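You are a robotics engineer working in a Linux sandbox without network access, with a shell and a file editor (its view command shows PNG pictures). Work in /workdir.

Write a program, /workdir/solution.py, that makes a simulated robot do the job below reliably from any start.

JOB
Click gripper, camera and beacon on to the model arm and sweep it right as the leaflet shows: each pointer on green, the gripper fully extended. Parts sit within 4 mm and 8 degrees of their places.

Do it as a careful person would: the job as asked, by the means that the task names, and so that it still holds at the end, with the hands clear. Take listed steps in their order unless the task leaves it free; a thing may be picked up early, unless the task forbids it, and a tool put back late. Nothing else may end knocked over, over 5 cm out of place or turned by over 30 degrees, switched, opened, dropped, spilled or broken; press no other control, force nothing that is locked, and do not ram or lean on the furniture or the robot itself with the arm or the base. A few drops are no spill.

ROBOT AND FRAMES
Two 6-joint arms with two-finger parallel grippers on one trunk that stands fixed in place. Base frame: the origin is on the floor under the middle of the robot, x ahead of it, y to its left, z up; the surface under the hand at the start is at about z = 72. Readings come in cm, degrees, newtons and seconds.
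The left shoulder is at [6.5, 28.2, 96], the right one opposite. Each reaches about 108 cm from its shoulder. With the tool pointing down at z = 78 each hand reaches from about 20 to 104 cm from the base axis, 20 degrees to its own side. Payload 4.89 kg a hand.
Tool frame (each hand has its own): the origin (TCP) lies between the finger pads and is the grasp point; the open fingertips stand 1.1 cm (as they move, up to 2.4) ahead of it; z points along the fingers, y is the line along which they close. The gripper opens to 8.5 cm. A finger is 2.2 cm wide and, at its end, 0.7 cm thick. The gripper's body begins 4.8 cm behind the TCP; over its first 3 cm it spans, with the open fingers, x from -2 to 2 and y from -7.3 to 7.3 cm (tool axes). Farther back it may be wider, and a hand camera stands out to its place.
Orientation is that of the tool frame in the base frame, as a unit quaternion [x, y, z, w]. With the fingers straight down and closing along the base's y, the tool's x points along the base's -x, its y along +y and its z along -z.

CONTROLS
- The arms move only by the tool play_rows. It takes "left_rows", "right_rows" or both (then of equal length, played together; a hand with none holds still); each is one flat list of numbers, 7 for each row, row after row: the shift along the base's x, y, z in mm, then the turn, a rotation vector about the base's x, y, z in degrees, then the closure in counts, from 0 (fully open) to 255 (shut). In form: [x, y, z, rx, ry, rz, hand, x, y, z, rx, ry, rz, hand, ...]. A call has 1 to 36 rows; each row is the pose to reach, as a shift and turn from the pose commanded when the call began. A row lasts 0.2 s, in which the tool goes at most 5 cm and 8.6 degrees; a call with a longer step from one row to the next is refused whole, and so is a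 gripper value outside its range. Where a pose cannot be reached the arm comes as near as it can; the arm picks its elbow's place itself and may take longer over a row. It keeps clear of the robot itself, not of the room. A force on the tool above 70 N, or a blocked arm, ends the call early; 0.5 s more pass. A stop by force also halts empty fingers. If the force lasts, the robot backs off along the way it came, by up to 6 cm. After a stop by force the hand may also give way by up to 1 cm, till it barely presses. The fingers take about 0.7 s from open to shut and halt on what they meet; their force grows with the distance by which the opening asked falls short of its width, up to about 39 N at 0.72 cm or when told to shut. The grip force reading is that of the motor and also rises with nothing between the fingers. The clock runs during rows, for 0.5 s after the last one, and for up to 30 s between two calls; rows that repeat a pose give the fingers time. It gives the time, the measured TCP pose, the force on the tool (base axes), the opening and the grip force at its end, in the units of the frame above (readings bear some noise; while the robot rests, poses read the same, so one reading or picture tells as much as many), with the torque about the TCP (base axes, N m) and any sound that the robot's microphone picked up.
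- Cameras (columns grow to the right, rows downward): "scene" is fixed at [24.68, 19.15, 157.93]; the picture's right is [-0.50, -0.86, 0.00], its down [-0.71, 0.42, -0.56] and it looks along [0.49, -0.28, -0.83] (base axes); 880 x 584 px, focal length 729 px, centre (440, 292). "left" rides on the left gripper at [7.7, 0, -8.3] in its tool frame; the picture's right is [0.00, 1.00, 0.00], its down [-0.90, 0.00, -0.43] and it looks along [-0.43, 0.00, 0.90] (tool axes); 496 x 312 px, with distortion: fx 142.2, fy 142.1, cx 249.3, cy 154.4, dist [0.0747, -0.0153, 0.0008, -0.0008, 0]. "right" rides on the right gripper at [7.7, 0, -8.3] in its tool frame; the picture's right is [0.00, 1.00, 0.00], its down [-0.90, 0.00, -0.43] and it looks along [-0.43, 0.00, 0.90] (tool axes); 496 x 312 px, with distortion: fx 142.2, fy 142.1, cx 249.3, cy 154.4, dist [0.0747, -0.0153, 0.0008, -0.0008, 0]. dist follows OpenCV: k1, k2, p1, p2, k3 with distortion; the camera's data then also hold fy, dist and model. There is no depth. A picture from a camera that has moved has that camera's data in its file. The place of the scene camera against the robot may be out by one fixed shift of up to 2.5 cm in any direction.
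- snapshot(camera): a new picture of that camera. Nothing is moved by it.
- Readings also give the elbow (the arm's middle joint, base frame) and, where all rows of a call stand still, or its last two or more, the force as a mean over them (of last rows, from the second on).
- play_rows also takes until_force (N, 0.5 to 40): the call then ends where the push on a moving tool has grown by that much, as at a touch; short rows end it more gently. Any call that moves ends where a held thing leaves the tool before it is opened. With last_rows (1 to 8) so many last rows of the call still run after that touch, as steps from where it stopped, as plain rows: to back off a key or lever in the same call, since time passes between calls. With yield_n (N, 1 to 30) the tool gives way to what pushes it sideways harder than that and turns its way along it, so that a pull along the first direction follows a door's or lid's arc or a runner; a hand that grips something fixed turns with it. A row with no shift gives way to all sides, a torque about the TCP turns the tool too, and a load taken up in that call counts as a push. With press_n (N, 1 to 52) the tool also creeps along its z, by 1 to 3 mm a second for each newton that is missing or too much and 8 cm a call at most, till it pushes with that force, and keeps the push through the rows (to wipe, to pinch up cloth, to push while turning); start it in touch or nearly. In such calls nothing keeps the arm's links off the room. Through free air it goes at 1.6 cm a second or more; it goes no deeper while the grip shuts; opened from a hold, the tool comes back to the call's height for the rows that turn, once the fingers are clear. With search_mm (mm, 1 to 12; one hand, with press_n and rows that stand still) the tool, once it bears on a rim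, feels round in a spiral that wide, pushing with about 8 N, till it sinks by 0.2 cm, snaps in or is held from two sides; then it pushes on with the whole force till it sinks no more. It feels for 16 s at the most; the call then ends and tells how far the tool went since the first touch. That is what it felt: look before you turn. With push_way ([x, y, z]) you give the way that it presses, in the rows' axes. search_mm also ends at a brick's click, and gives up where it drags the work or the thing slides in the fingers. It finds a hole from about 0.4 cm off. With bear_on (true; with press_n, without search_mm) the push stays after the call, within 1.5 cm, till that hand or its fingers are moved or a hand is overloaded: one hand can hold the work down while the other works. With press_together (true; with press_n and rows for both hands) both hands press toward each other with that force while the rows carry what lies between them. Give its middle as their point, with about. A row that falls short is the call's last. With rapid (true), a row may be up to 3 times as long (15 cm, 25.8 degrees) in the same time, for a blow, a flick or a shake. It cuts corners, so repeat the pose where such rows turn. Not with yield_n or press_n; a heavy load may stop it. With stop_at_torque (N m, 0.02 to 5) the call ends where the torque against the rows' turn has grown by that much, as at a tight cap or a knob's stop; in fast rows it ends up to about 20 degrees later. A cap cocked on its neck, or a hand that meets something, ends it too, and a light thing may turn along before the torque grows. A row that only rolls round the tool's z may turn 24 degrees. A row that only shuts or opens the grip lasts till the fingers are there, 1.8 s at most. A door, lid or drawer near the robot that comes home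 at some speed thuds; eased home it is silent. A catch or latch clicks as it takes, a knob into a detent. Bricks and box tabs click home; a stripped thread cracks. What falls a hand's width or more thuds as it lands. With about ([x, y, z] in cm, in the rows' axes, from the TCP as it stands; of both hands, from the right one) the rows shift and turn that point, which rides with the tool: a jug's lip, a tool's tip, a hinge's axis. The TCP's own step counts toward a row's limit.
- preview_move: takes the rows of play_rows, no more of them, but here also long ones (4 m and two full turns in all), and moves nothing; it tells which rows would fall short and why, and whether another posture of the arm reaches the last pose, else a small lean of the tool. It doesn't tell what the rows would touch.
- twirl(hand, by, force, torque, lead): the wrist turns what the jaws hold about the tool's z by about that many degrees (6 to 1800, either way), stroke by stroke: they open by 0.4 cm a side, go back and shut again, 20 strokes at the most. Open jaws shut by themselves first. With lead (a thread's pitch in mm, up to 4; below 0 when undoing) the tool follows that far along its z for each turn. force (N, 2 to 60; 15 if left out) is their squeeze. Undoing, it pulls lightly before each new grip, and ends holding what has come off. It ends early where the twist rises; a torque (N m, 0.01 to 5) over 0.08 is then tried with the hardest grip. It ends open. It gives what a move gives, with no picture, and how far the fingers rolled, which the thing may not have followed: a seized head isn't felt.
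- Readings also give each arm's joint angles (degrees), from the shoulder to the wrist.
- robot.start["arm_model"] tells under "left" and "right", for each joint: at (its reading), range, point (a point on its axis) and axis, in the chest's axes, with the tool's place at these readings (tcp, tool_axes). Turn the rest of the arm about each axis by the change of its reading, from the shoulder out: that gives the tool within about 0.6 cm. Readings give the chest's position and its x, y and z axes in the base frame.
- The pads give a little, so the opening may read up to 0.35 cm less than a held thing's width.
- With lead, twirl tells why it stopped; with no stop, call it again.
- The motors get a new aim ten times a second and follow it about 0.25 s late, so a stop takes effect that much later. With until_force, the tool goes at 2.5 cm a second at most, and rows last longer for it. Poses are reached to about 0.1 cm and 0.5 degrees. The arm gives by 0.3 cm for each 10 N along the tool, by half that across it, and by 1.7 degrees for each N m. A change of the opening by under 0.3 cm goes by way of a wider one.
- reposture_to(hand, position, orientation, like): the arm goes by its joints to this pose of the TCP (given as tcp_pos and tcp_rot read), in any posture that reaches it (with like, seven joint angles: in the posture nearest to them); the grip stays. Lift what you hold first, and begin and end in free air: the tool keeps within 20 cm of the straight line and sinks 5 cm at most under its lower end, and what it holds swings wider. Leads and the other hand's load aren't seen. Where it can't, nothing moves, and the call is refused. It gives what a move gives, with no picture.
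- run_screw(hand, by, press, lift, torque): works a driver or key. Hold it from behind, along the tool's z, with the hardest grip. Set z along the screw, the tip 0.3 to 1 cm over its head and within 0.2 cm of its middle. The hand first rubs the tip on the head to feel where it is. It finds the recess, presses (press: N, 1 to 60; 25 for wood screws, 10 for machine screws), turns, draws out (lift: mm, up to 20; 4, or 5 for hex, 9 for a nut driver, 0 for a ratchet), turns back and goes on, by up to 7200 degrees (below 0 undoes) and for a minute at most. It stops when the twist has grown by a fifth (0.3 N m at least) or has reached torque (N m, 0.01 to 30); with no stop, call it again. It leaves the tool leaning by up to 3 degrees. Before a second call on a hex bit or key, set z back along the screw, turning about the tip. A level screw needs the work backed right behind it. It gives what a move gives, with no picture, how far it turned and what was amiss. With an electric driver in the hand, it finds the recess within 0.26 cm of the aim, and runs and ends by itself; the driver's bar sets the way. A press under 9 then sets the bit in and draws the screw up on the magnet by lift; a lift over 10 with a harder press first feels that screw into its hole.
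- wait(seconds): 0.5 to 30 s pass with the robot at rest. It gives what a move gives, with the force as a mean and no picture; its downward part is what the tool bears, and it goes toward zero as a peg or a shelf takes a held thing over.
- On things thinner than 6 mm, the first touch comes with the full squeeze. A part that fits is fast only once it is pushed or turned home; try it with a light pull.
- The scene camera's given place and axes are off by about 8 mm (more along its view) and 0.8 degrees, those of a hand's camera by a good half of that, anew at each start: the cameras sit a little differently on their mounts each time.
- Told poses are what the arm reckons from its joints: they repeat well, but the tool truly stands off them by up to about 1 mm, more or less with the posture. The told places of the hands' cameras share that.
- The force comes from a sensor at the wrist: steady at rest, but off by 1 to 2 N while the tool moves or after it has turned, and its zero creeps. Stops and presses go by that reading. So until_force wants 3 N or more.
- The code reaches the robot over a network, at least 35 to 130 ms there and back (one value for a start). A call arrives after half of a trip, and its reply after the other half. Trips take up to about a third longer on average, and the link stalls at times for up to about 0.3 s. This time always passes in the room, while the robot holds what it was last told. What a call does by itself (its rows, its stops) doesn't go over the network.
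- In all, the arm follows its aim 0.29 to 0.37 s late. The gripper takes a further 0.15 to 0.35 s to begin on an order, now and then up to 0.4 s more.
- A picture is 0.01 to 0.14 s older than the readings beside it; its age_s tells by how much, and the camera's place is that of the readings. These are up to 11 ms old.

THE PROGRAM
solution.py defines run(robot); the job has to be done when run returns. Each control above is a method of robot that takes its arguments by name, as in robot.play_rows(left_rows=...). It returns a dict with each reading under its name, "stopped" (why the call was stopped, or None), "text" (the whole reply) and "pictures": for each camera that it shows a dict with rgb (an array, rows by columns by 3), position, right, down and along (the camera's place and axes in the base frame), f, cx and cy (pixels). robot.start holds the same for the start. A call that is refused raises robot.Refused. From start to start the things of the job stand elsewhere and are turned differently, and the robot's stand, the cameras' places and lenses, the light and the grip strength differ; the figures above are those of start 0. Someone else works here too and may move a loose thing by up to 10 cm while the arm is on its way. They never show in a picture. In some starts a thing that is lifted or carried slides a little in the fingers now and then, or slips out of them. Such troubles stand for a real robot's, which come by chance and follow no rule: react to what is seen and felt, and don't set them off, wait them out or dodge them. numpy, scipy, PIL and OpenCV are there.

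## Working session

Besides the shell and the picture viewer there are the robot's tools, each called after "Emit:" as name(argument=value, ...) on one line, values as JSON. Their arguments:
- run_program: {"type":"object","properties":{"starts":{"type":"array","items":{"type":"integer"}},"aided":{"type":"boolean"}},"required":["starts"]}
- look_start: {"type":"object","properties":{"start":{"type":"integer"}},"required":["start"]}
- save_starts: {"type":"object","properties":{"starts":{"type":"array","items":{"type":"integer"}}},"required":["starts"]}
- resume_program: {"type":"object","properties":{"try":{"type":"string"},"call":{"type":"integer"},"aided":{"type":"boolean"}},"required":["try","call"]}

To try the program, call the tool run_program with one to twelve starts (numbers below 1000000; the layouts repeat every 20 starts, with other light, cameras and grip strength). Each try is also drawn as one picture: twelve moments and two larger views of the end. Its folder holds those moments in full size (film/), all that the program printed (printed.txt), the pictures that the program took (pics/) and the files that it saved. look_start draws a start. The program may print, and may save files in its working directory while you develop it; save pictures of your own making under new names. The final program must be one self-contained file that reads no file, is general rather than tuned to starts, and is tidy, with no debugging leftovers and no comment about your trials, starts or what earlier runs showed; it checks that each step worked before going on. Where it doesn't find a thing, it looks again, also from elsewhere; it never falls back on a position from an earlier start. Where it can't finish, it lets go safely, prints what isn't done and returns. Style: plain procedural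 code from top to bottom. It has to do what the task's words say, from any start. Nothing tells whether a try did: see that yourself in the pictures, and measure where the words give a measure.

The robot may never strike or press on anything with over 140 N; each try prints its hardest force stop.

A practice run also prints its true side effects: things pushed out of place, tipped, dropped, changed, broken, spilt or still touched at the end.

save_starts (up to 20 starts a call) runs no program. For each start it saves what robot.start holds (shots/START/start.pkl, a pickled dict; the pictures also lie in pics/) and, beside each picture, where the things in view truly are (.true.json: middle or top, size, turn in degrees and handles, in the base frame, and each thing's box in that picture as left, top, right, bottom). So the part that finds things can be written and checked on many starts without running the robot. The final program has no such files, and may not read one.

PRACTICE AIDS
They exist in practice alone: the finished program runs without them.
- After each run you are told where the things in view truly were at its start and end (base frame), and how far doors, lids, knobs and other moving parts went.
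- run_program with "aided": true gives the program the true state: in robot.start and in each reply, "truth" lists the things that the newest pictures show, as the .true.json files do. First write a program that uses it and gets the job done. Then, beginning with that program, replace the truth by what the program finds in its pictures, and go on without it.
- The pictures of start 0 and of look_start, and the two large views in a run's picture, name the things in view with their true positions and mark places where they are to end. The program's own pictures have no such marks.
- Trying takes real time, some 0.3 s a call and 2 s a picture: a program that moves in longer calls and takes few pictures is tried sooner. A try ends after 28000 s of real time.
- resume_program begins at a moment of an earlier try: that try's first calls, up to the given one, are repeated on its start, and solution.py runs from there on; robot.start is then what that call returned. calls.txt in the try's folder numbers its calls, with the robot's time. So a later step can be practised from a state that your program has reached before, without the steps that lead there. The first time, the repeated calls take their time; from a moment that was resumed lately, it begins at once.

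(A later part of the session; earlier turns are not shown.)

```bash
cd /workdir/w; cat src/50_moves.py src/60_finding.py src/70_looking.py
```

```text
# ---------------------------------------------------------------- moving

def take_readings(cell, reply):
    cell.reply = reply
    for side, hand in cell.hands.items():
        hand.tool = frame(reply[side + "_tcp_pos"], Rotation.from_quat(reply[side + "_tcp_rot"]).as_rotvec(degrees=True))
        hand.opening, hand.force = reply[side + "_opening"], np.array(reply[side + "_ft_force"])


def follow(cell, hand, tools, **options):
    """Plays tool frames as rows and rests on the last one. False if the move was stopped."""
    tools = list(tools) + [tools[-1]]
    for first in range(0, len(tools), 26):
        stretch = tools[first:first + 26]
        rows = [float(value) for shift, turn in (difference(hand.aim, tool) for tool in stretch)
                for value in (*shift * 10, *turn, hand.closure)]
        take_readings(cell, cell.robot.play_rows(**{hand.side + "_rows": rows}, **options))
        if cell.reply["stopped"]:
            hand.aim = hand.tool
            return False
        hand.aim = stretch[-1]
    return True


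def move(cell, hand, goal, step=1.0, **options):
    return follow(cell, hand, straight(hand.aim, goal, step), **options)


def set_opening(hand, opening):
    """The fingers go to this opening with the next move."""
    hand.closure = int(np.clip((8.53 - opening) / 0.0336, 0, 255))


def work_fingers(cell, hand, opening):
    set_opening(hand, opening)
    follow(cell, hand, [hand.aim] * 3)


def arrived(hand):
    """Whether the tool stands where it was sent; if it does not, its aim is taken from where it stands."""
    shift, turn = difference(hand.tool, hand.aim)
    if norm(shift) < 0.25 and norm(turn) < 1.2:
        return True
    hand.aim = hand.tool
    return False


def swept(arm, start, end):
    """Tool frames one row apart along the arm's joint motion between two frames, eased at both ends."""
    fine = np.linspace(posture(arm, start), posture(arm, end), 60)
    steps = np.diff(skeleton(arm, fine)[0], axis=0)
    rows = np.maximum(norm(steps[:, :3, 3], axis=1) / 2.6, norm(steps[:, :3, :3], axis=(1, 2)) / 0.13)
    gone = np.r_[0, np.cumsum(rows + 1e-9)]
    speed = np.arange(int(gone[-1]) + 3)
    speed = np.minimum(np.minimum(speed + 1, speed[::-1] + 1), 3)
    marks = np.cumsum(speed) / speed.sum() * gone[-1]
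    return skeleton(arm, np.array([np.interp(marks, gone, column) for column in fine.T]).T)[0]


def load_balls(hand):
    """The hand's balls at its wider opening, with the part that it holds."""
    balls = hand_balls(round(max(hand.opening, 8.53 - 0.0336 * hand.closure), 1))
    if hand.held:
        points = carry(hand.hold, corners_of(hand.held))
        balls = np.vstack([balls, np.c_[points, np.full(len(points), 0.1)]])
    return balls


def route(cell, hand, goal, margin):
    """A way to the goal that keeps clear of everything, or None.

    From both ends detours grow by steps back along the fingers, upward and aside, until two of them can be joined."""
    solids, balls = obstacles(cell) + hand.neighbour, load_balls(hand)
    ends = np.array([hand.aim, goal])
    if clearance(hand.arm, goal, balls, solids) < margin:
        return None
    tight = clearance(hand.arm, ends, balls, solids)

    def is_clear(first, second):
        tools = swept(hand.arm, first, second)
        away = norm(tools[:, None, :3, 3] - ends[:, :3, 3], axis=-1)
        needed = np.minimum((np.minimum(0.6 * tight, tight - 0.25) + 0.15 * away).min(1), 2.2)
        return (clearance(hand.arm, tools, balls, solids) > needed).all()

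    if not np.isfinite(tight).all():
        return None
    if is_clear(*ends):
        return list(swept(hand.arm, *ends))
    detours = [[[end]] for end in ends]
    for turn in range(500):
        own, others = detours[turn % 2], detours[1 - turn % 2]
        stem = max((own[k] for k in cell.random.integers(len(own), size=2)), key=lambda stops: norm(stops[-1] - stops[0]))
        back, up, ahead, aside = cell.random.normal(0, cell.random.uniform(1, 10), 4)
        step = np.array([ahead, aside, 0]) * min(turn / 30, 1) + Z * abs(up)
        tip = frame(step) @ stem[-1] @ frame(-Z * max(back, 0), cell.random.normal(0, turn / 50, 3))
        if np.isfinite(strain(hand.arm, tip)) and is_clear(stem[-1], tip):
            own.append(stem + [tip])
            for other in sorted(others, key=lambda stops: norm(stops[-1] - tip) - stops[-1][2, 3])[:2]:
                if is_clear(tip, other[-1]):
                    stops = (stem + [tip] + other[::-1])[::1 - 2 * (turn % 2)]
                    return [tool for leg in zip(stops, stops[1:]) for tool in swept(hand.arm, *leg)]
    return None


def travel(cell, hand, goal, margin=0.1):
    """Goes through free air to a goal with at least this much room. False if there is no way, or the move was stopped."""
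    tools = route(cell, hand, goal, margin)
    if tools is None or not follow(cell, hand, tools):
        return False
    return arrived(hand) or (norm(goal - hand.aim) < 2 and move(cell, hand, goal) and arrived(hand))


def park(cell, hand):
    if norm(hand.aim - hand.home) > 1 and not any(travel(cell, hand, hand.home) for _ in range(2)):
        raise Stuck(f"the {hand.side} hand finds no way back")


# ---------------------------------------------------------------- finding things in pictures

def make_view(hand, picture):
    image = balanced(picture["rgb"])
    return SimpleNamespace(hand=hand, lens=picture, image=image, tones=(image @ OPPONENT.T).astype(np.float32),
                           told=camera_frame(picture), opening=round(min(hand.opening, FULLY_OPEN), 1))


def snapshot(cell, hand):
    return make_view(hand, cell.robot.snapshot(camera=hand.side)["pictures"][hand.side])


def from_base(view):
    """The base frame as the camera sees it, with the error of the camera's mount taken out."""
    return inv(view.told @ view.hand.mount_error)


def from_tool(view):
    return inv(view.hand.mount @ view.hand.mount_error)


def own_hand(view, with_load=True):
    """The solids of the hand that carries the camera, and of what it holds, in the camera's frame."""
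    pieces = [(from_tool(view), hand_solids(view.opening))]
    if view.hand.held and with_load:
        pieces.append((from_tool(view) @ view.hand.hold, PARTS[view.hand.held].solids))
    return placed(pieces)


def known_solids(cell, view, but=None):
    """The model and the loose parts in the camera's frame."""
    return placed([(from_base(view), standing_model(cell) + loose_solids(cell, but))])


def fit(views, bodies, frames_at, backdrops, spread, reaches):
    """Moves bodies until their outlines lie on the edges in the views.

    frames_at(change, view) gives the bodies' frames in the camera's frame, and spread tells how large each
    number of the change is likely to be. Returns the change, and the share of the outlines that matches."""
    spread = np.array(spread, float)
    change, match = np.zeros(len(spread)), 0.0
    body_of = np.array([k for k, solids in enumerate(bodies) for _ in solids])
    for reach in reaches:
        misses, weights = [], []
        for view, backdrop in zip(views, backdrops):
            frames = np.array([frames_at(change + step, view) for step in np.vstack([0 * spread, np.diag(spread) / 100])])
            edges = find_edges(view, placed(zip(frames[0], bodies)) + backdrop, len(body_of), reach)
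            if edges is not None:
                moves = (frames @ inv(frames[0]))[:, body_of[edges.owner], :3]
                points = dot(moves[..., :3], edges.points[:, None]) + moves[..., 3]
                misses.append(dot(pixels_of(view, points) - edges.pixels, edges.normal))
                weights.append(edges.weight)
        if not misses:
            return change, 0.0
        misses, weights = np.hstack(misses), np.hstack(weights)
        miss, slopes, step = misses[0], (misses[1:] - misses[0]).T * 100, 0 * spread
        for _ in range(6):
            trust = slopes.T * weights / (1 + ((miss + slopes @ step) / (0.35 * reach)) ** 2) / max(1, reach / 2) ** 2
            step = np.linalg.solve(trust @ slopes + np.eye(len(spread)), -trust @ miss - change / spread)
        change = change + step * spread
        match = dot(weights, np.exp(-((miss + slopes @ step) / 0.8) ** 2)) / (len(miss) + 10)
    return change, match


def best_of(results):
    """Of pairs of a frame and its match, the one that matches best."""
    return max(results, key=lambda result: result[1])


def changed_model(cell, change):
    return frame(change[:3]) @ cell.base @ spin(Z, change[3]), cell.joints + change[4:9]


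def fit_model(cell, views, slack, reaches, least=MATCH):
    """Fits the model's place and joints, given how far off they may be. False if its outlines are not there."""
    def frames_at(change, view):
        return from_base(view) @ link_frames(*changed_model(cell, change))

    backdrops = [own_hand(view) + placed([(from_base(view), loose_solids(cell))]) for view in views]
    spread = slack * np.array([1, 1, 0.5, 3, 5, 5, 5, 7, 0.6])
    change, match = fit(views, model_solids(cell), frames_at, backdrops, spread, reaches)
    if match > least:
        cell.base, cell.joints = changed_model(cell, change)
        cell.table = cell.base[2, 3]
    return match > least


def fit_mount(cell, hand, views):
    """Finds how the hand's camera truly sits, from the model seen from several sides and from the finger pads."""
    def frames_at(change, view):
        error = inv(frame(change[9:12], change[12:]))
        return [*(error @ from_base(view) @ link_frames(*changed_model(cell, change))), error @ from_tool(view)]

    pads = hand_solids(views[0].opening)[:2]
    backdrops = [own_hand(view)[2:] + placed([(from_base(view), loose_solids(cell))]) for view in views]
    spread = [0.7, 0.7, 0.5, 2, 3, 3, 3, 4, 0.3, 0.3, 0.3, 0.4, 0.6, 0.6, 0.6]
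    change, match = fit(views, model_solids(cell) + [pads], frames_at, backdrops, spread, (8, 6, 4, 3, 2, 1.5))
    if match > MATCH:
        cell.base, cell.joints = changed_model(cell, change)
        cell.table = cell.base[2, 3]
        hand.mount_error, hand.calibrated = hand.mount_error @ frame(change[9:12], change[12:]), True
    return match > MATCH


def fit_part(cell, name, pose, views, spread, reaches):
    """Fits a part from a first guess of its frame. Returns the frame and how well it matches."""
    middle = frame(carry(pose, Z * PARTS[name].middle))

    def moved(change):
        return middle @ frame(change[:3], change[3:]) @ inv(middle) @ pose

    backdrops = [own_hand(view) + known_solids(cell, view, name) for view in views]
    change, match = fit(views, [PARTS[name].solids], lambda change, view: [from_base(view) @ moved(change)],
                        backdrops, spread, reaches)
    return moved(change), match


def fit_hold(cell, hand, view):
    """Measures how the part lies between the pads, where it may have slid down or swung, if it can be seen."""
    part = PARTS[hand.held]
    middle = frame(carry(hand.hold, Z * np.mean(part.band)))
    backdrop = own_hand(view, with_load=False) + known_solids(cell, view)
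    down = unit(hand.tool[2, :3] * [-1, 0, -1])

    def attempt(slid, swung):
        def moved(change):
            shift = down * (slid + change[0]) + np.cross(Y, down) * change[1]
            return middle @ frame(shift, Y * (swung + change[2])) @ inv(middle) @ hand.hold

        change, match = fit([view], [part.solids], lambda change, _: [from_tool(view) @ moved(change)], [backdrop],
                            (0.12, 0.05, 0.8 + 1.5 * (slid > 0) + abs(swung) / 4), (3, 2, 1.5))
        return moved(change), match - 0.06 * (slid > 0) - 0.2 * (swung != 0)

    hold, match = best_of(attempt(*guess) for guess in product((0, 0.25, 0.5, 0.8), (0, -14, 14)))
    if match > ROUGH_MATCH:
        hand.hold = hold


def resting_poses(name, spot, tilt, rolls=(0, 45, 90, 135)):
    """The frames of a part that rests at this tilt with its middle over a spot."""
    part = PARTS[name]
    rolls = rolls if tilt == 90 and part.symmetry > 90 else (0,)
    turns = [spin(X, tilt) @ spin(Z, roll) @ frame(-Z * part.middle) for roll in rolls]
    return [frame(spot - Z * carry(turn, corners_of(name))[:, 2].min(), Z * yaw) @ turn
            for turn in turns for yaw in range(0, 360 if tilt == 90 else part.symmetry, 30)]


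def fit_resting(cell, name, spot, views):
    """The frame of a part that stands, lies or leans near a spot, and how well it matches."""
    results = []
    for tilts, lean in (((0,), 1.5), ((90, 180), 10)):
        rough = [fit_part(cell, name, pose, views, (0.8, 0.8, 0.7, lean, lean, 20), (7, 5, 3, 2))
                 for tilt in tilts for pose in resting_poses(name, spot, tilt)]
        results += [fit_part(cell, name, pose, views, (0.3, 0.3, 0.2, lean, lean, 8), (3, 2, 1.5, 1.5))
                    for pose, _ in sorted(rough, key=lambda result: -result[1])[:4]]
        pose, match = best_of(results)
        if match > GOOD_MATCH:
            break
    return pose, match


def uncovered(view, solids):
    """A picture that is 1 where none of the solids (in the camera's frame) is seen, and NaN where one is."""
    rows, columns = view.image.shape[:2]
    lens = view.lens
    pixels = np.stack(np.meshgrid(np.arange(1.0, columns, 2), np.arange(1.0, rows, 2)), -1)
    matrix = np.array([[lens["f"], 0, lens["cx"]], [0, lens["fy"], lens["cy"]], [0, 0, 1]])
    rays = cv2.undistortPoints(pixels.reshape(-1, 1, 2), matrix, np.array(lens["dist"]))[:, 0]
    hits = first_hit(solids, np.c_[rays, np.ones(len(rays))])[0].reshape(pixels.shape[:2]) >= 0
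    covered = cv2.resize(cv2.dilate(hits.astype(np.uint8), np.ones((5, 5))), (columns, rows))
    return np.where(covered, np.nan, 1).astype(np.float32)


def showing(view, colour):
    """1 where the picture has this colour, else 0. Plain is the bare table."""
    hue, strength, light = cv2.split(cv2.cvtColor(view.image, cv2.COLOR_RGB2HSV))
    if colour == "black":
        return (light < 0.36) & (strength * light < 0.09)
    if colour == "pale":
        return (light > 0.45) & (strength < 0.25)
    if colour == "plain":
        return (light > 0.65) & (strength < 0.2) & (abs(cv2.blur(light, (2, 2)) - cv2.blur(light, (9, 9))) < 0.035)
    low, high, least = HUES[colour]
    return (hue > low) & (hue < high) & (strength > least) & (light > 0.2)


def layers(views, images, points):
    """What each view's image shows at a 2-D array of points of the room."""
    return np.array([read(image, pixels_of(view, carry(from_base(view), points))) for view, image in zip(views, images)])


def colour_map(views, masks, colour, height):
    """For each cell of the map, the share of the views that see the colour there at this height."""
    seen = layers(views, [showing(view, colour) * mask for view, mask in zip(views, masks)], MAP + Z * height)
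    return np.nansum(seen, 0) / np.maximum(np.isfinite(seen).sum(0), 2)


def blobs(share, size):
    """Keeps the spots of about this size in a map and drops the wide patches."""
    return cv2.GaussianBlur(share, (0, 0), size / 3 / CELL) - 1.5 * cv2.GaussianBlur(share, (0, 0), 1.6 * size / CELL)


def find_model(cell, views):
    """Tries every place and heading of the model against its coloured spots, and fits the best one."""
    masks = [uncovered(view, own_hand(view)) for view in views]
    frames = link_frames(np.eye(4), cell.joints)
    spots = [carry(frames[link], place) for _, link, place in LANDMARKS]
    maps = [np.sqrt(blobs(colour_map(views, masks, mark[0], cell.table + spot[2]), 3).clip(0))
            for mark, spot in zip(LANDMARKS, spots)]
    best = 0
    for yaw in range(0, 360, 2):
        shifts = carry(spin(Z, yaw), spots)[:, :2] / CELL
        score = sum(np.roll(share, -shift.round().astype(int), (0, 1)) for share, shift in zip(maps, shifts))
        if score.max() > best:
            best, base = score.max(), frame(MAP[np.unravel_index(score.argmax(), score.shape)] + Z * cell.table, Z * yaw)
    if best > 0:
        before, cell.base = cell.base, base
        if fit_model(cell, views, 0.5, (6, 4, 3, 2, 2), ROUGH_MATCH):
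            return True
        cell.base = before
    return False


def find_spots(cell, name, views):
    """The likeliest spots of the table for a part, by its colour."""
    part = PARTS[name]
    masks = [uncovered(view, own_hand(view) + [s for s in known_solids(cell, view, name) if s.colour not in ("grey", "white")])
             for view in views]
    on_table = cv2.GaussianBlur(colour_map(views, masks, "pale", cell.table), (0, 0), 3.5 / CELL)
    score = blobs(colour_map(views, masks, part.colour, cell.table + part.middle), 2.2) * (2 * on_table - 0.5).clip(0, 1)
    score *= np.exp(-(norm((MAP - cell.base[:3, 3])[..., :2], axis=-1) / 70) ** 4)
    score[least_gap(MAP[:, :, None] + Z * (cell.table + part.middle), 0, cell.leaflet) < -1] = 0
    spots = []
    while len(spots) < 3 and score.max() > 0.1:
        spots.append(MAP[np.unravel_index(score.argmax(), score.shape)] + Z * cell.table)
        score[norm((MAP - spots[-1])[..., :2], axis=-1) < 5] = 0
    return spots


def find_leaflet(cell, views):
    """The leaflet as an obstacle: the leaning plane on which all views agree about the print. None if there is none."""
    inks = []
    for view in views:
        light = view.image.mean(2)
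        ink = cv2.morphologyEx(light, cv2.MORPH_BLACKHAT, np.ones((7, 7))).clip(0, 0.35)
        inks.append((cv2.GaussianBlur(ink, (0, 0), 1.2) - cv2.GaussianBlur(ink, (0, 0), 5))
                    * uncovered(view, own_hand(view) + known_solids(cell, view)))
    along = np.arange(-45, 45, 0.6)
    sheet = along[:, None, None] * Y + np.linspace(0.15, 0.95, 30)[:, None] * LEAFLET_TOP
    window = int(LEAFLET_WIDTH / 0.6) - 3

    def agreement(place):
        pose = frame((place[0], cell.base[1, 3] + 20, cell.table), Z * place[1])
        seen = layers(views, inks, carry(pose, sheet))
        pairs = (np.nansum(seen, 0) ** 2 - np.nansum(seen ** 2, 0)) / np.maximum(np.isfinite(seen).sum(0), 2) ** 2
        sums = np.convolve(pairs.mean(1), np.ones(window) / window, "valid")
        return pose @ frame(Y * (along[sums.argmax()] + 0.3 * window)), sums.max()

    rough = max(product(np.arange(65, 115, 1.5), range(-40, 41, 4)), key=lambda place: agreement(place)[1])
    pose, score = best_of(agreement(np.add(rough, step)) for step in product((-1, -0.5, 0, 0.5, 1), range(-3, 4)))
    side = [(-0.8, 0, 0), LEAFLET_TOP + (-0.4, 0, 0.8), LEAFLET_TOP + (7, 0, 0.8), (20.5, 0, 0)]
    corners = [corner + Y * end for corner in side for end in span(LEAFLET_WIDTH + 6)]
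    return [solid("white", carry(pose, corners))] if score > 1e-5 else None


# ---------------------------------------------------------------- looking about

def use(cell, hand):
    """Makes this the working hand: the other one is parked, and its camera is calibrated."""
    for other in cell.hands.values():
        if other is not hand:
            park(cell, other)
    cell.hand = hand
    for _ in range(3):
        if not hand.calibrated:
            views = look(cell, model_middle(cell), 20, 6)
            if len(views) < 4 or not fit_mount(cell, hand, views):
                survey(cell)
    if not hand.calibrated:
        raise Stuck(f"the {hand.side} camera does not make out the model")


def model_middle(cell):
    return link_frames(cell.base, cell.joints)[[2, 3, 5], :3, 3].mean(0)


def look(cell, target, distance, count, views=()):
    """Adds views of a point, taken by the working hand from different sides, until there are so many."""
    hand, views, solids = cell.hand, list(views), obstacles(cell) + cell.hand.neighbour
    if not hand.held:
        if clearance(hand.arm, hand.aim, hand_balls(FULLY_OPEN), solids) < 0.3:
            travel(cell, hand, hand.aim @ frame(-Z * STANDOFF))
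        set_opening(hand, FULLY_OPEN)
    ways = np.array(list(product(range(0, 360, 30), (12, 32, 52), range(0, 360, 90), (1, 1.25, 1.7))))
    eyes = np.array([frame(target, Z * heading) @ spin(Y, 180 - slant) @ frame(-Z * distance * far, Z * twist)
                     for heading, slant, twist, far in ways])
    tools = eyes @ inv(hand.mount)
    costs = strain(hand.arm, tools) + 2.5 * (ways[:, 3] - 1) + cell.random.uniform(0, 0.1, len(ways))
    costs += 2 * np.maximum(tools[:, 2, 2] + 0.75, 0)
    while len(views) < count and np.isfinite(costs).any():
        effort = abs(posture(hand.arm, tools) - posture(hand.arm, hand.aim)).max(1)
        alike = sum(np.maximum(eyes[:, :3, 2] @ view.told[:3, 2] - 0.6, 0) * 8
                    + np.maximum(eyes[:, :3, 0] @ view.told[:3, 0], 0) * (count > 3) for view in views)
        best = np.argmin(np.nan_to_num(costs + 0.6 * effort + alike, nan=np.inf))
        costs[best] = np.inf
        sight = np.linspace(eyes[best, :3, 3], target - 5 * eyes[best, :3, 2], 12)
        if least_gap(sight, 0, solids) > 0.5 and travel(cell, hand, tools[best], 2.5):
            views.append(snapshot(cell, hand))
    return views


def survey(cell):
    """Looks over the whole table from high up, and finds the model and the leaflet. Returns the views."""
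    hand = cell.hand
    side = np.sign(hand.arm.foot[1])
    for attempt in range(3):
        shift = np.array([-4, -7 * side, 2]) * attempt + cell.random.uniform(-1.5, 1.5, 3) * [1, 1, 0]
        stations = [(66, 25, 104, 8), (68, 7, 104, 8), (66, -11, 104, 8), (68, -6, 104, 42), (68, 9, 104, 42), (68, 24, 104, 42)]
        views = [snapshot(cell, hand) for x, y, z, lean in stations
                 if travel(cell, hand, frame(shift + (x, y * side, z), Y * (180 - lean)), 2.5)]
        if views and find_model(cell, views):
            cell.leaflet = find_leaflet(cell, views) or cell.leaflet
            if cell.leaflet:
                cell.overview = views
                return views
    raise Stuck("the model or its leaflet is nowhere to be seen")


def look_at_model(cell, views=(), count=2):
    """Measures the model anew with the working hand, and searches for it if it has been moved."""
    for attempt in range(3):
        views = look(cell, model_middle(cell), 20, count, views)
        if fit_model(cell, views, 0.4, (7, 5, 3, 2, 1.5)):
            return views
        if attempt or not views or not find_model(cell, views):
            survey(cell)
        views = ()
    raise Stuck("the model cannot be made out")


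def use_nearer(cell, point):
    """Changes hands if a point is far for the working hand and well nearer for the other one."""
    use(cell, min(cell.hands.values(), key=lambda hand: max(norm((point - hand.arm.foot)[:2]), 80) - 8 * (hand is cell.hand)))


def look_at_part(cell, name, guess):
    """Measures a loose part at a guessed frame, or near it. False if it is not there."""
    for _ in range(3):
        cell.loose[name], middle = guess, carry(guess, Z * PARTS[name].middle)
        use_nearer(cell, middle)
        views = look(cell, middle, 17, 3)
        if len(views) < 2:
            break
        spots = {norm((spot - middle)[:2]): spot for spot in find_spots(cell, name, views)}
        pose, match = fit_part(cell, name, guess, views, (0.3, 0.3, 0.2, 1.5, 1.5, 5), (4, 3, 2, 1.5))
        match *= name in cell.matches and match > MATCH
        if match < GOOD_MATCH and min(spots, default=9) < 3:
            pose, match = best_of([(pose, match), fit_resting(cell, name, spots[min(spots)], views)])
        if match > FAIR_MATCH:
            cell.loose[name], cell.matches[name] = pose, match
            return True
        cell.matches.pop(name, None)
        guess = next((frame(spot) for away, spot in spots.items() if 3 <= away < 25), None)
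        if guess is None:
            break
    del cell.loose[name]
    return False


def look_at_seat(cell, name):
    """Measures a part that has fallen on to its seat. False if it is not there."""
    guess = seat_of(cell, name) @ frame(Z * 0.4)
    views = look(cell, carry(guess, Z * 1.5), 16, 3)
    pose, match = fit_part(cell, name, guess, views, (0.3, 0.3, 0.4, 4, 4, 6), (6, 4, 3, 2, 1.5))
    if match > MATCH:
        cell.loose[name], cell.matches[name] = pose, match
    return match > MATCH


def locate(cell, name):
    """Measures a loose part where it was last seen, or else searches its seat and the table for it."""
    if name in cell.loose and look_at_part(cell, name, cell.loose[name]) or look_at_seat(cell, name):
        return
    for _ in range(3):
        if any(look_at_part(cell, name, frame(spot)) for spot in find_spots(cell, name, survey(cell))):
            return
    raise Stuck(f"the {name} is nowhere to be seen")


def begin(robot):
    """The state of the work: the hands, and what is known of the things on the table."""
    cell = SimpleNamespace(robot=robot, hands={}, table=72.0, base=None, joints=PACKED, leaflet=[], loose={},
                           matches={}, seated=[], overview=[], failures=0, random=np.random.default_rng(0))
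    for side, sign in (("left", 1), ("right", -1)):
        cell.hands[side] = SimpleNamespace(
            side=side, arm=measure_arm(robot.start, side), closure=0, held=None, hold=None, mount_error=np.eye(4),
            calibrated=False, home=frame((44, 29 * sign, 106), Y * 180),
            neighbour=[block("hand", (22, 51), tuple(sorted((-20 * sign, -50 * sign))), (0, 145))])
    take_readings(cell, robot.start)
    for side, hand in cell.hands.items():
        hand.aim, hand.mount = hand.tool, inv(hand.tool) @ camera_frame(robot.start["pictures"][side])
    cell.hand = cell.hands["left"]
    return cell


def take_stock(cell):
    """Finds the model, the leaflet and, roughly, the parts."""
    park(cell, cell.hands["right"])
    views = survey(cell)
    for name in reversed(PARTS):
        for spot in find_spots(cell, name, views)[:1]:
            cell.loose[name] = frame(spot)
    use(cell, cell.hand)
```

```bash
cd /workdir/w; cat src/80_plans.py
```

```text
# ---------------------------------------------------------------- choosing grasps

PITCHES = (0, 4, 8, 12, 16, 25, 35, 47, 60)


def pinch(roll, pitch, height, depth, shift, width):
    """The tool frame that pinches a body lying along z at a height, with the fingertips so deep past its axis."""
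    return frame(Z * height, Z * roll) @ spin(Y, 180 + pitch) @ frame((shift, 0, depth - fingertip(width)))


def covered(grasp, width, band, face=0.0):
    """How much of a band of the body lies between the pads, as a mean over a face of this width."""
    points = np.linspace(*band, 30)[:, None, None] * Z + np.linspace(*span(face), 15)[:, None] * np.cross(Z, grasp[:3, 1])
    points = carry(inv(grasp), points)
    return np.mean((abs(points[..., 0]) < 1.1) & (points[..., 2] < fingertip(width))) * (band[1] - band[0])


def backed(tools):
    """The frames on the way from each tool frame straight back to its standoff."""
    return tools[..., None, :, :] @ np.array([frame(-Z * back) for back in np.linspace(0, STANDOFF, 5)])


def raised(tools, way):
    return np.array([frame(way * height) for height in (0, 1, 2.2, 3.5)]) @ tools[..., None, :, :]


def way_out(pose):
    """The direction in which a part is taken off its seat or off the table."""
    return pose[:3, 2] if pose[2, 2] > 0.7 else Z


def tightness(gaps, least):
    return 3 * max(least + 0.4 - gaps.min(), 0) if gaps.min() > least else np.inf


def hand_costs(cell):
    costs = [0.8 * (hand is not cell.hand) + 0.4 * (not hand.calibrated) for hand in cell.hands.values()]
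    return costs + cell.random.uniform(0, 1.5 * cell.failures, 2)


def cheapest(cell, costs, extra):
    """The index of the least cost when an extra cost, which is slow to work out, is added; None if all are infinite.

    After failures the costs are shaken, so that another way is tried."""
    costs = costs + cell.random.uniform(0, 0.4 * cell.failures, costs.shape)
    best, least, patience = None, np.inf, 150
    for index in zip(*np.unravel_index(np.argsort(costs, axis=None), costs.shape)):
        patience -= best is not None
        if costs[index] >= least or patience < 0:
            break
        total = costs[index] + extra(*index)
        if total < least:
            best, least = index, total
    return best


@lru_cache(maxsize=None)
def exact_grasps(name, pitches, floor):
    """The grasps in a part's frame that hold it squarely, by roll and kind, with their costs and widths."""
    part = PARTS[name]
    grasps, costs = [], []
    pitches = {sign * pitch for sign in (1, -1) for pitch in pitches}
    for pitch, depth, shift in product(sorted(pitches), (-0.2, 0.1, 0.4, 0.8), part.shifts):
        sine, cosine = np.sin(np.radians(pitch)), np.cos(np.radians(pitch))
        height = max(floor, part.floor) + depth * cosine + 1.1 * abs(sine) - shift * sine
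        rolls = [pinch(roll, pitch, height, depth, shift, width) for roll, width in part.widths.items()]
        bite = covered(rolls[0], part.widths[0], part.band, part.face)
        if bite > 0.4 and (abs(pitch) > 20 or depth == 0.4):
            grasps.append(rolls)
            costs.append((pitch / 40) ** 2 + 0.3 * abs(shift) - 3 * bite)
    return SimpleNamespace(frames=np.swapaxes(grasps, 0, 1), costs=np.tile(costs, (len(part.widths), 1)) - min(costs),
                           widths=part.widths, symmetry=part.symmetry, solids=part.solids)


def plan_carry(cell, name, grasps, source, targets):
    """A hand and a grasp that take a part from one frame and put it at one of several. None if there are none."""
    hands, sites, around = list(cell.hands.values()), [source, *targets], obstacles(cell, name)
    ways = [Z] + [way_out(target) for target in targets]
    rolls, widths = np.array(list(grasps.widths.items())).T

    @lru_cache(maxsize=None)
    def site_cost(which, site, roll, kind):
        arm, tool, solids = hands[which].arm, sites[site] @ grasps.frames[roll, kind], around + hands[which].neighbour
        opened = clearance(arm, backed(tool), hand_balls(widths[roll] + SPARE), solids + placed([(sites[site], grasps.solids)]))
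        return tightness(opened, 0.25) + tightness(clearance(arm, raised(tool, ways[site]), hand_balls(widths[roll]), solids), 0.12)

    def extra(which, first, target, second, kind):
        cost = site_cost(which, 0, first, kind)
        return cost + site_cost(which, target + 1, second, kind) if np.isfinite(cost) else cost

    strains = np.array([[strain(hand.arm, np.concatenate([backed(pose @ grasps.frames), raised(pose @ grasps.frames, way)], 2)).max(2)
                         for pose, way in zip(sites, ways)] for hand in hands])
    take = strains[:, 0] + grasps.costs + hand_costs(cell)[:, None, None]
    put = strains[:, 1:] + np.linspace(0, 1.5, len(targets))[:, None, None]
    misfit = np.where((rolls[:, None] - rolls) % grasps.symmetry, np.inf, 0)
    best = cheapest(cell, take[:, :, None, None] + put[:, None] + misfit[:, None, :, None], extra)
    if best is None:
        return None
    which, first, target, second, kind = best
    return SimpleNamespace(hand=hands[which], grasp=grasps.frames[first, kind], width=widths[first],
                           target=targets[target], turn=spin(Z, rolls[second] - rolls[first]))


def plan_seating(cell, name, source):
    return plan_carry(cell, name, exact_grasps(name, PITCHES, HIGH_FLOOR), source, [seat_of(cell, name)])


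def free_spots(cell, name):
    """Spots of bare table between the arms with room to stand a part on, the best first."""
    masks = [uncovered(view, own_hand(view, with_load=False)) for view in cell.overview]
    bare = cv2.erode(cv2.GaussianBlur(colour_map(cell.overview, masks, "plain", cell.table), (0, 0), 1.5), np.ones((17, 17)))
    points = MAP[::5, ::5] + Z * cell.table
    gaps = least_gap(points[:, :, None] + Z * 1.1, 3, standing_model(cell) + loose_solids(cell, name) + cell.leaflet)
    score = 6 * bare[::5, ::5] + np.minimum(gaps, 3.5) - norm(points[..., :2] - (62, 0), axis=-1) / 8
    score[(bare[::5, ::5] < 0.6) | (gaps < 1.5)] = -np.inf
    spots = []
    while len(spots) < 5 and np.isfinite(score.max()):
        spots.append(points[np.unravel_index(score.argmax(), score.shape)])
        score[norm(points - spots[-1], axis=-1) < 7] = -np.inf
    return spots


def plan_standing(cell, name):
    """A plan to stand a part on a free spot, from where it can be taken anew; one that is upside down is laid there."""
    pose, spots = cell.loose[name], free_spots(cell, name)
    if pose[2, 2] < -0.7:
        targets = [lying for spot in spots[:2] for lying in resting_poses(name, spot, 90, (0, 90))[::2]]
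        return plan_carry(cell, name, exact_grasps(name, (120, 135), HIGH_FLOOR), pose, targets)
    targets = [frame(spot, Z * yaw) for spot in spots for yaw in range(0, PARTS[name].symmetry, 45)]
    grasps = exact_grasps(name, PITCHES, HIGH_FLOOR) if pose[2, 2] > 0.7 else exact_grasps(name, (25, 35, 47, 60, 68), 0)
    return plan_carry(cell, name, grasps, pose, targets)


def plan_shifting(cell, name):
    """A plan to take a part round its middle, however it rests, and to lay it on a free spot, top toward the robot."""
    pose = cell.loose[name]
    upright = spin(Z, np.degrees(np.arctan2(pose[1, 2], pose[0, 2])))
    corners = carry(inv(upright) @ pose, corners_of(name))
    low, high = corners.min(0), corners.max(0)
    upright = upright @ frame((*(low + high)[:2] / 2, max(low[2], cell.table)))
    widths = {roll: round(np.ptp(corners @ spin(Z, roll)[:3, 1]) + 0.3, 1) for roll in range(0, 360, 15)}
    pitches = np.array([0, -18, 18, -34, 34, -48, 48, -60, 60])
    depths = (0.75 - 1.1 * abs(np.sin(np.radians(pitches)))) / np.cos(np.radians(pitches))
    frames = np.array([[pinch(roll, pitch, 1.1, depth, 0, 2.0) for pitch, depth in zip(pitches, depths)] for roll in widths])
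    grasps = SimpleNamespace(frames=frames, costs=1.5 * np.array(list(widths.values()))[:, None] + (pitches / 40) ** 2,
                             widths=widths, symmetry=360, solids=[])
    targets = [frame(spot, Z * yaw) for yaw, spot in product((180, 135, 225, 90, 270, 0), free_spots(cell, name))]
    plan = plan_carry(cell, name, grasps, upright, targets)
    if plan:
        plan.grasp, plan.target = upright @ plan.grasp, plan.target @ inv(upright) @ pose
    return plan


@lru_cache(maxsize=None)
def handle_of(joint):
    """What is pinched to move a joint: the link, the solid, its width, the grasps in the link's frame and their costs."""
    if joint in ("wrist", "slide"):
        kinds = product((90, 270), range(-90, 91, 15), (4.3,), (0.5, 0.9), (-0.7, 0, 0.7))
        grasps = [pinch(*kind, 2.38) for kind in kinds]
        bites = np.array([covered(grasp, 2.38, (3.8, 4.8)) for grasp in grasps])
        return 5, COLLAR, 2.38, np.array(grasps), np.where(bites > 0.65, 3 * (1 - bites), np.inf)
    link, tube, width, middle = (3, FOREARM_TUBE, 2.13, 4.35) if joint == "elbow" else (2, UPPER_TUBE, 2.3, 4.85)
    kinds = np.array(list(product(range(0, 360, 15), (55, 72, 90, 108, 125, -55, -72, -90, -108, -125), (-0.7, 0, 0.7))))
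    grasps = [spin(X, -90) @ pinch(roll, pitch, middle + along, 1.0, 0, width) for roll, pitch, along in kinds]
    return link, tube, width, np.array(grasps), ((abs(kinds[:, 1]) - 90) / 45) ** 2 + 0.2 * abs(kinds[:, 2] - 0.3)


def with_joint(cell, index, value):
    """The cell as it would be with one joint of the model moved."""
    return SimpleNamespace(**{**vars(cell), "joints": np.where(np.arange(5) == index, value, cell.joints)})


def plan_stroke(cell, joint, goal):
    """A hand and a grasp that move a joint to a goal, or else part of the way."""
    index, hands = JOINTS.index(joint), list(cell.hands.values())
    link, handle, width, grasps, grasp_costs = handle_of(joint)
    ways = [np.linspace(cell.joints[index], cell.joints[index] + share * (goal - cell.joints[index]), 6) for share in (1, 0.55, 0.35)]
    stages = [[with_joint(cell, index, value) for value in way] for way in ways]
    frames = np.array([[link_frames(cell.base, stage.joints) for stage in way] for way in stages])
    tools = frames[:, None, :, link] @ grasps[:, None]
    links = model_solids(cell, (handle, BARREL if handle is COLLAR else None))
    still = room(cell) + loose_solids(cell) + placed(zip(frames[0, 0, :index + 1], links))
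    moving = placed(zip(frames[0, 0, index + 1:], links[index + 1:]))
    first, lasts = obstacles(cell), [obstacles(way[-1]) for way in stages]

    def extra(which, way, grasp):
        arm, path, other = hands[which].arm, tools[way, grasp], hands[which].neighbour
        return (tightness(clearance(arm, path, hand_balls(width), still + other), 0.25)
                + tightness(clearance(arm, path[:1], hand_balls(width), moving), 0.05 if handle is COLLAR else 0.25)
                + tightness(clearance(arm, backed(path[0]), hand_balls(width + SPARE), first + other), 0.3)
                + tightness(clearance(arm, backed(path[-1]), hand_balls(width + SPARE), lasts[way] + other), 0.3))

    every = np.concatenate([tools, backed(tools[:, :, 0]), backed(tools[:, :, -1])], 2)
    costs = np.array([strain(hand.arm, every).max(2) for hand in hands]) + grasp_costs
    best = cheapest(cell, costs + hand_costs(cell)[:, None, None] + np.array([0, 2.0, 4.0])[:, None], extra)
    if best is None:
        raise Stuck(f"no hand can get at the {joint}")
    return SimpleNamespace(hand=hands[best[0]], link=link, width=width, grasp=grasps[best[2]], end=ways[best[1]][-1])
```

```bash
cd /workdir/w; cat src/90_steps.py
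```

```text
# ---------------------------------------------------------------- clicking parts on

def let_go(cell, hand):
    """Opens the fingers a little and draws the hand straight back."""
    work_fingers(cell, hand, min(max(hand.opening, 2) + SPARE, FULLY_OPEN))
    hand.held = None
    move(cell, hand, hand.aim @ frame(-Z * STANDOFF), 0.8)


def holding(cell, hand):
    """Whether the part is still between the fingers; if it is not, it is taken to lie somewhere below."""
    if hand.held and hand.opening < 0.6:
        cell.loose[hand.held] = frame((hand.tool @ hand.hold)[:3, 3] * [1, 1, 0] + Z * cell.table)
        cell.matches.pop(hand.held, None)
        hand.held = None
    return hand.held is not None


def still_there(cell, name):
    """Checks and refines a loose part's frame in one more picture."""
    pose, match = fit_part(cell, name, cell.loose[name], [snapshot(cell, cell.hand)], (0.1, 0.1, 0.05, 0.5, 0.5, 2), (3, 2, 1.5))
    if match > ROUGH_MATCH:
        cell.loose[name] = pose
    return match > ROUGH_MATCH


def pick_up(cell, name, plan):
    """Takes a part and lifts it. False if it was not where it had been, or was not caught as planned."""
    hand, part = plan.hand, PARTS[name]
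    work_fingers(cell, hand, plan.width + SPARE)
    if not (travel(cell, hand, cell.loose[name] @ plan.grasp @ frame(-Z * STANDOFF)) and still_there(cell, name)):
        return False
    standoff = hand.aim
    if move(cell, hand, cell.loose[name] @ plan.grasp, 0.5, until_force=6) and still_there(cell, name):
        work_fingers(cell, hand, 0)
        if part.symmetry > 90 and abs(hand.opening - part.widths[0] - part.widths[90] + plan.width - 0.03) < 0.1:
            cell.loose[name] = cell.loose[name] @ spin(Z, 90)
        elif -0.2 < hand.opening - plan.width < 0.3:
            off = (inv(hand.tool) @ cell.loose.pop(name) - inv(plan.grasp)) @ np.r_[Z * part.middle, 1]
            hand.held, hand.hold = name, frame(off[:3] * [1, 0, 1]) @ inv(plan.grasp)
            move(cell, hand, frame(Z * 3.5) @ hand.aim, 0.5)
            return holding(cell, hand)
        work_fingers(cell, hand, plan.width + SPARE)
    move(cell, hand, standoff, 0.8)
    return False


def bring_over(cell, hand, place, height):
    """Carries the held part to a height over a place and measures its hold there. Returns the view, or None."""
    for _ in range(3):
        if holding(cell, hand) and travel(cell, hand, place @ frame(Z * height) @ inv(hand.hold)) and holding(cell, hand):
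            view = snapshot(cell, hand)
            fit_hold(cell, hand, view)
            return view
    holding(cell, hand)
    return None


def within_reach(cell, hand, pose):
    """Whether the hand can put the part down at a frame as it now holds it, and open there."""
    tool, solids = pose @ inv(hand.hold), obstacles(cell)
    return (np.isfinite(strain(hand.arm, raised(tool, way_out(pose)))).all()
            and clearance(hand.arm, backed(tool), hand_balls(round(hand.opening + SPARE, 1)), solids).min() > 0.1)


def set_down(cell, hand, pose):
    """Stands the held part on the table. False if it is still held."""
    name = hand.held
    if within_reach(cell, hand, pose) and travel(cell, hand, frame(Z * 3.5) @ pose @ inv(hand.hold)) and holding(cell, hand):
        fit_hold(cell, hand, snapshot(cell, hand))
        move(cell, hand, frame(-Z * 0.1) @ pose @ inv(hand.hold), 0.3, until_force=5)
        if holding(cell, hand):
            cell.loose[name] = hand.tool @ hand.hold
            let_go(cell, hand)
    return not holding(cell, hand)


def put_away(cell, hand):
    """Stands whatever the hand holds on a free spot of the table."""
    if holding(cell, hand):
        for spot, yaw in product(free_spots(cell, hand.held), range(0, 360, 30)):
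            if set_down(cell, hand, frame(spot, Z * yaw)):
                return
        raise Stuck(f"there is no room to put the {hand.held} down")


def shift_part(cell, name):
    """Takes a part that rests awkwardly and lays it where it is easily seen and reached. False if no hand gets at it."""
    plan = plan_shifting(cell, name)
    if not plan:
        return False
    hand = plan.hand
    use(cell, hand)
    work_fingers(cell, hand, plan.width + SPARE)
    if travel(cell, hand, plan.grasp @ frame(-Z * STANDOFF)):
        if not move(cell, hand, plan.grasp, 0.5, until_force=6):
            move(cell, hand, hand.aim @ frame(-Z * 0.5))
        work_fingers(cell, hand, 0)
        if hand.opening > 0.6:
            hand.held, hand.hold = name, inv(hand.tool) @ cell.loose.pop(name)
            move(cell, hand, frame(Z * 3.5) @ hand.aim, 0.5)
            set_down(cell, hand, plan.target)
        else:
            let_go(cell, hand)
    cell.matches.pop(name, None)
    return True


def fetch_from_under(cell, name):
    """Swings or lifts the model's arm to get at a part under it, and takes the arm back again."""
    before = cell.joints
    for joint in ("turret", "shoulder"):
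        set_joint(cell, joint, ASIDE)
        locate(cell, name)
        fetched = shift_part(cell, name)
        put_away(cell, cell.hand)
        set_joint(cell, joint, before)
        if fetched:
            return
    raise Stuck(f"no hand can get at the {name}")


def push_home(cell, hand, home, way):
    """Pushes the part along its seat's axis, never far ahead of where it has got.

    Returns whether it clicked, and how far short of its seat it came to a halt."""
    short, stalls = np.inf, 0
    while stalls < 2 and holding(cell, hand):
        before, short = short, dot(hand.tool[:3, 3] - home[:3, 3], way)
        stalls += before - short < 0.06
        stopped = short < -0.5 or not move(cell, hand, frame(way * (short - 0.35 - 0.1 * stalls)) @ home, 0.12)
        if "snap" in str(cell.reply.get("heard")):
            return True, 0.0
        if stopped:
            break
    return False, short if holding(cell, hand) else np.inf


def push_afresh(cell, hand, way):
    """Lets a part that has sunk in without a click straighten itself in its seat, and pushes it again."""
    width = hand.opening
    move(cell, hand, frame(way * 0.2) @ hand.tool, 0.2)
    work_fingers(cell, hand, width + 0.8)
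    work_fingers(cell, hand, 0)
    push_home(cell, hand, frame(-way * 0.2) @ hand.aim, way)


def insert(cell, hand, plan):
    """Lines the held part up with its seat by sight and pushes it on. False if it does not go on."""
    name, depth = hand.held, PARTS[hand.held].depth

    def place():
        return seat_of(cell, name) @ plan.turn

    view = bring_over(cell, hand, place(), depth + 2.5)
    if view and not fit_model(cell, [view], 0.1, (4, 3, 2, 1.5), ROUGH_MATCH):
        look_at_model(cell)
        view = bring_over(cell, hand, place(), depth + 2.5)
    if not view or not within_reach(cell, hand, place()):
        return False
    for nudge in ((0, 0), (0, 0), (0.18, 0), (-0.18, 0), (0, 0.18), (0, -0.18)):
        if abs(hand.opening - plan.width) > 0.35:
            break
        move(cell, hand, place() @ frame(Z * (depth + 0.55)) @ inv(hand.hold), 0.4)
        if not holding(cell, hand):
            break
        view = snapshot(cell, hand)
        fit_hold(cell, hand, view)
        if not fit_model(cell, [view], 0.06, (3, 2, 1.5), ROUGH_MATCH):
            break
        home, way = place() @ frame((*nudge, 0)) @ inv(hand.hold), place()[:3, 2]
        move(cell, hand, frame(way * (depth + 0.2)) @ home, 0.2)
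        clicked, short = push_home(cell, hand, home, way)
        if short < 0.25:
            if not clicked:
                push_afresh(cell, hand, way)
            return holding(cell, hand)
        move(cell, hand, frame(way * (depth + 0.8)) @ home, 0.3)
    move(cell, hand, frame(place()[:3, 2] * 2) @ hand.aim, 0.5)
    return False


def check_seat(cell, name, views):
    """Measures a part on its seat, and books it as seated or as loose."""
    cell.seated = [other for other in cell.seated if other != name]
    seat = seat_of(cell, name)
    pose, match = fit_part(cell, name, seat, views, (0.2, 0.2, 0.3, 4, 4, 4), (4, 3, 2, 1.5))
    shift, turn = difference(seat, pose)
    if match > ROUGH_MATCH and norm(shift) < 0.3 and norm(turn) < 7:
        cell.seated.append(name)
    else:
        cell.loose[name] = pose if match > MATCH else frame(seat[:3, 3] * [1, 1, 0] + Z * cell.table)
        cell.matches[name] = match


def click_on(cell, name):
    """Takes a part to its seat; one that cannot go there as it rests is first stood or laid elsewhere."""
    missed = 0
    for attempt in range(16):
        cell.failures = missed + attempt // 4
        locate(cell, name)
        exact = cell.matches[name] > MATCH and missed < 3
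        direct = exact and plan_seating(cell, name, cell.loose[name])
        plan = direct or exact and plan_standing(cell, name)
        if not plan:
            if not shift_part(cell, name):
                fetch_from_under(cell, name)
            missed = 0
        else:
            use(cell, plan.hand)
            if not pick_up(cell, name, plan):
                missed += 1
            elif not direct:
                set_down(cell, plan.hand, plan.target @ plan.turn)
            elif insert(cell, plan.hand, plan):
                let_go(cell, plan.hand)
                cell.seated.append(name)
                views = look(cell, carry(seat_of(cell, name), Z * 1.5), 16, 3, [snapshot(cell, plan.hand)])
                check_seat(cell, name, look_at_model(cell, views))
                if name in cell.seated:
                    return
            else:
                missed += holding(cell, plan.hand)
        put_away(cell, cell.hand)
    raise Stuck(f"the {name} does not click on")


def part_order(cell):
    """The parts as listed, unless the gripper would bar the way to the camera's seat."""
    after = SimpleNamespace(**{**vars(cell), "seated": ["gripper"]})
    return list(PARTS) if plan_seating(after, "camera", seat_of(cell, "camera")) else ["camera", "gripper", "beacon"]


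# ---------------------------------------------------------------- setting joints

def joint_is_set(cell, joint, goal=GOAL):
    return (abs(cell.joints - goal) < TOLERANCE)[JOINTS.index(joint)]


def lead(cell, plan, base, start, end, at_rest):
    """Leads the pinched link from one setting of the joints to another. False if it does not follow easily."""
    hand = plan.hand
    settings = np.linspace(start, end, int(np.max(abs(end - start) / PACE)) + 2)[1:]
    for stretch in np.array_split(settings, len(settings) // 10 + 1):
        if abs(hand.opening - plan.width) > 0.4 or norm(hand.force - at_rest) > 30:
            return False
        if not follow(cell, hand, [link_frames(base, joints)[plan.link] @ plan.grasp for joints in stretch]):
            return False
        cell.joints, start = cell.joints + stretch[-1] - start, stretch[-1]
    return True


def stroke(cell, joint, plan):
    """Pinches a link and takes it along its joint's path; what it is then seen to lag behind is made up."""
    hand, index = plan.hand, JOINTS.index(joint)

    def grasp():
        return link_frames(cell.base, cell.joints)[plan.link] @ plan.grasp

    work_fingers(cell, hand, plan.width + SPARE)
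    if not (travel(cell, hand, grasp() @ frame(-Z * STANDOFF))
            and fit_model(cell, [snapshot(cell, hand)], 0.08, (3, 2, 1.5), ROUGH_MATCH)):
        return
    standoff = hand.aim
    if not move(cell, hand, grasp(), 0.5, until_force=6):
        move(cell, hand, standoff, 0.8)
        return
    at_rest, base, start = hand.force, cell.base, cell.joints
    work_fingers(cell, hand, 0)
    aim = np.where((np.arange(5) < index) & (abs(start - GOAL) < TOLERANCE), GOAL, start)
    aim[index] = plan.end + OVERRUN[index] * np.sign(plan.end - start[index])
    for _ in range(2):
        if not (lead(cell, plan, base, start, aim, at_rest)
                and fit_model(cell, [snapshot(cell, hand)], 0.2, (6, 4, 3, 2, 1.5), ROUGH_MATCH)):
            break
        lag = plan.end - cell.joints[index]
        if abs(lag) < 0.4 * TOLERANCE[index] or abs(lag) > 3 * TOLERANCE[index]:
            break
        start, aim = aim, aim + lag * np.eye(5)[index]
    let_go(cell, hand)


def set_joint(cell, joint, goal=GOAL):
    for attempt in range(6):
        if joint_is_set(cell, joint, goal):
            return
        cell.failures = max(attempt - 1, 0)
        plan = plan_stroke(cell, joint, goal[JOINTS.index(joint)])
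        use(cell, plan.hand)
        stroke(cell, joint, plan)
        look_at_model(cell, count=3)
    if not joint_is_set(cell, joint, goal):
        raise Stuck(f"the {joint} does not come to its mark")


# ---------------------------------------------------------------- the job

def inspect(cell):
    """Measures every joint and every seated part anew."""
    for name in list(cell.seated):
        views = look(cell, carry(seat_of(cell, name), Z * 1.5), 17, 2)
        check_seat(cell, name, look_at_model(cell, views))
    look_at_model(cell, count=4)


def undone(cell):
    return ([f"the {name} is not clicked on" for name in PARTS if name not in cell.seated]
            + [f"the {joint} is not set" for joint in LEAFLET_ORDER if not joint_is_set(cell, joint)])


def work(cell):
    take_stock(cell)
    order = part_order(cell)
    for _ in range(3):
        for name in order:
            if name not in cell.seated:
                click_on(cell, name)
        for joint in LEAFLET_ORDER:
            set_joint(cell, joint)
        inspect(cell)
        if not undone(cell):
            return


def clear_hands(cell):
    for hand in cell.hands.values():
        put_away(cell, hand)
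        park(cell, hand)


def run(robot):
    cell = begin(robot)
    for stage in (work, clear_hands):
        try:
            stage(cell)
        except (Stuck, robot.Refused) as trouble:
            print("Stopped:", trouble)
    print("Not done: " + "; ".join(undone(cell)) if undone(cell) else "Done.")
```

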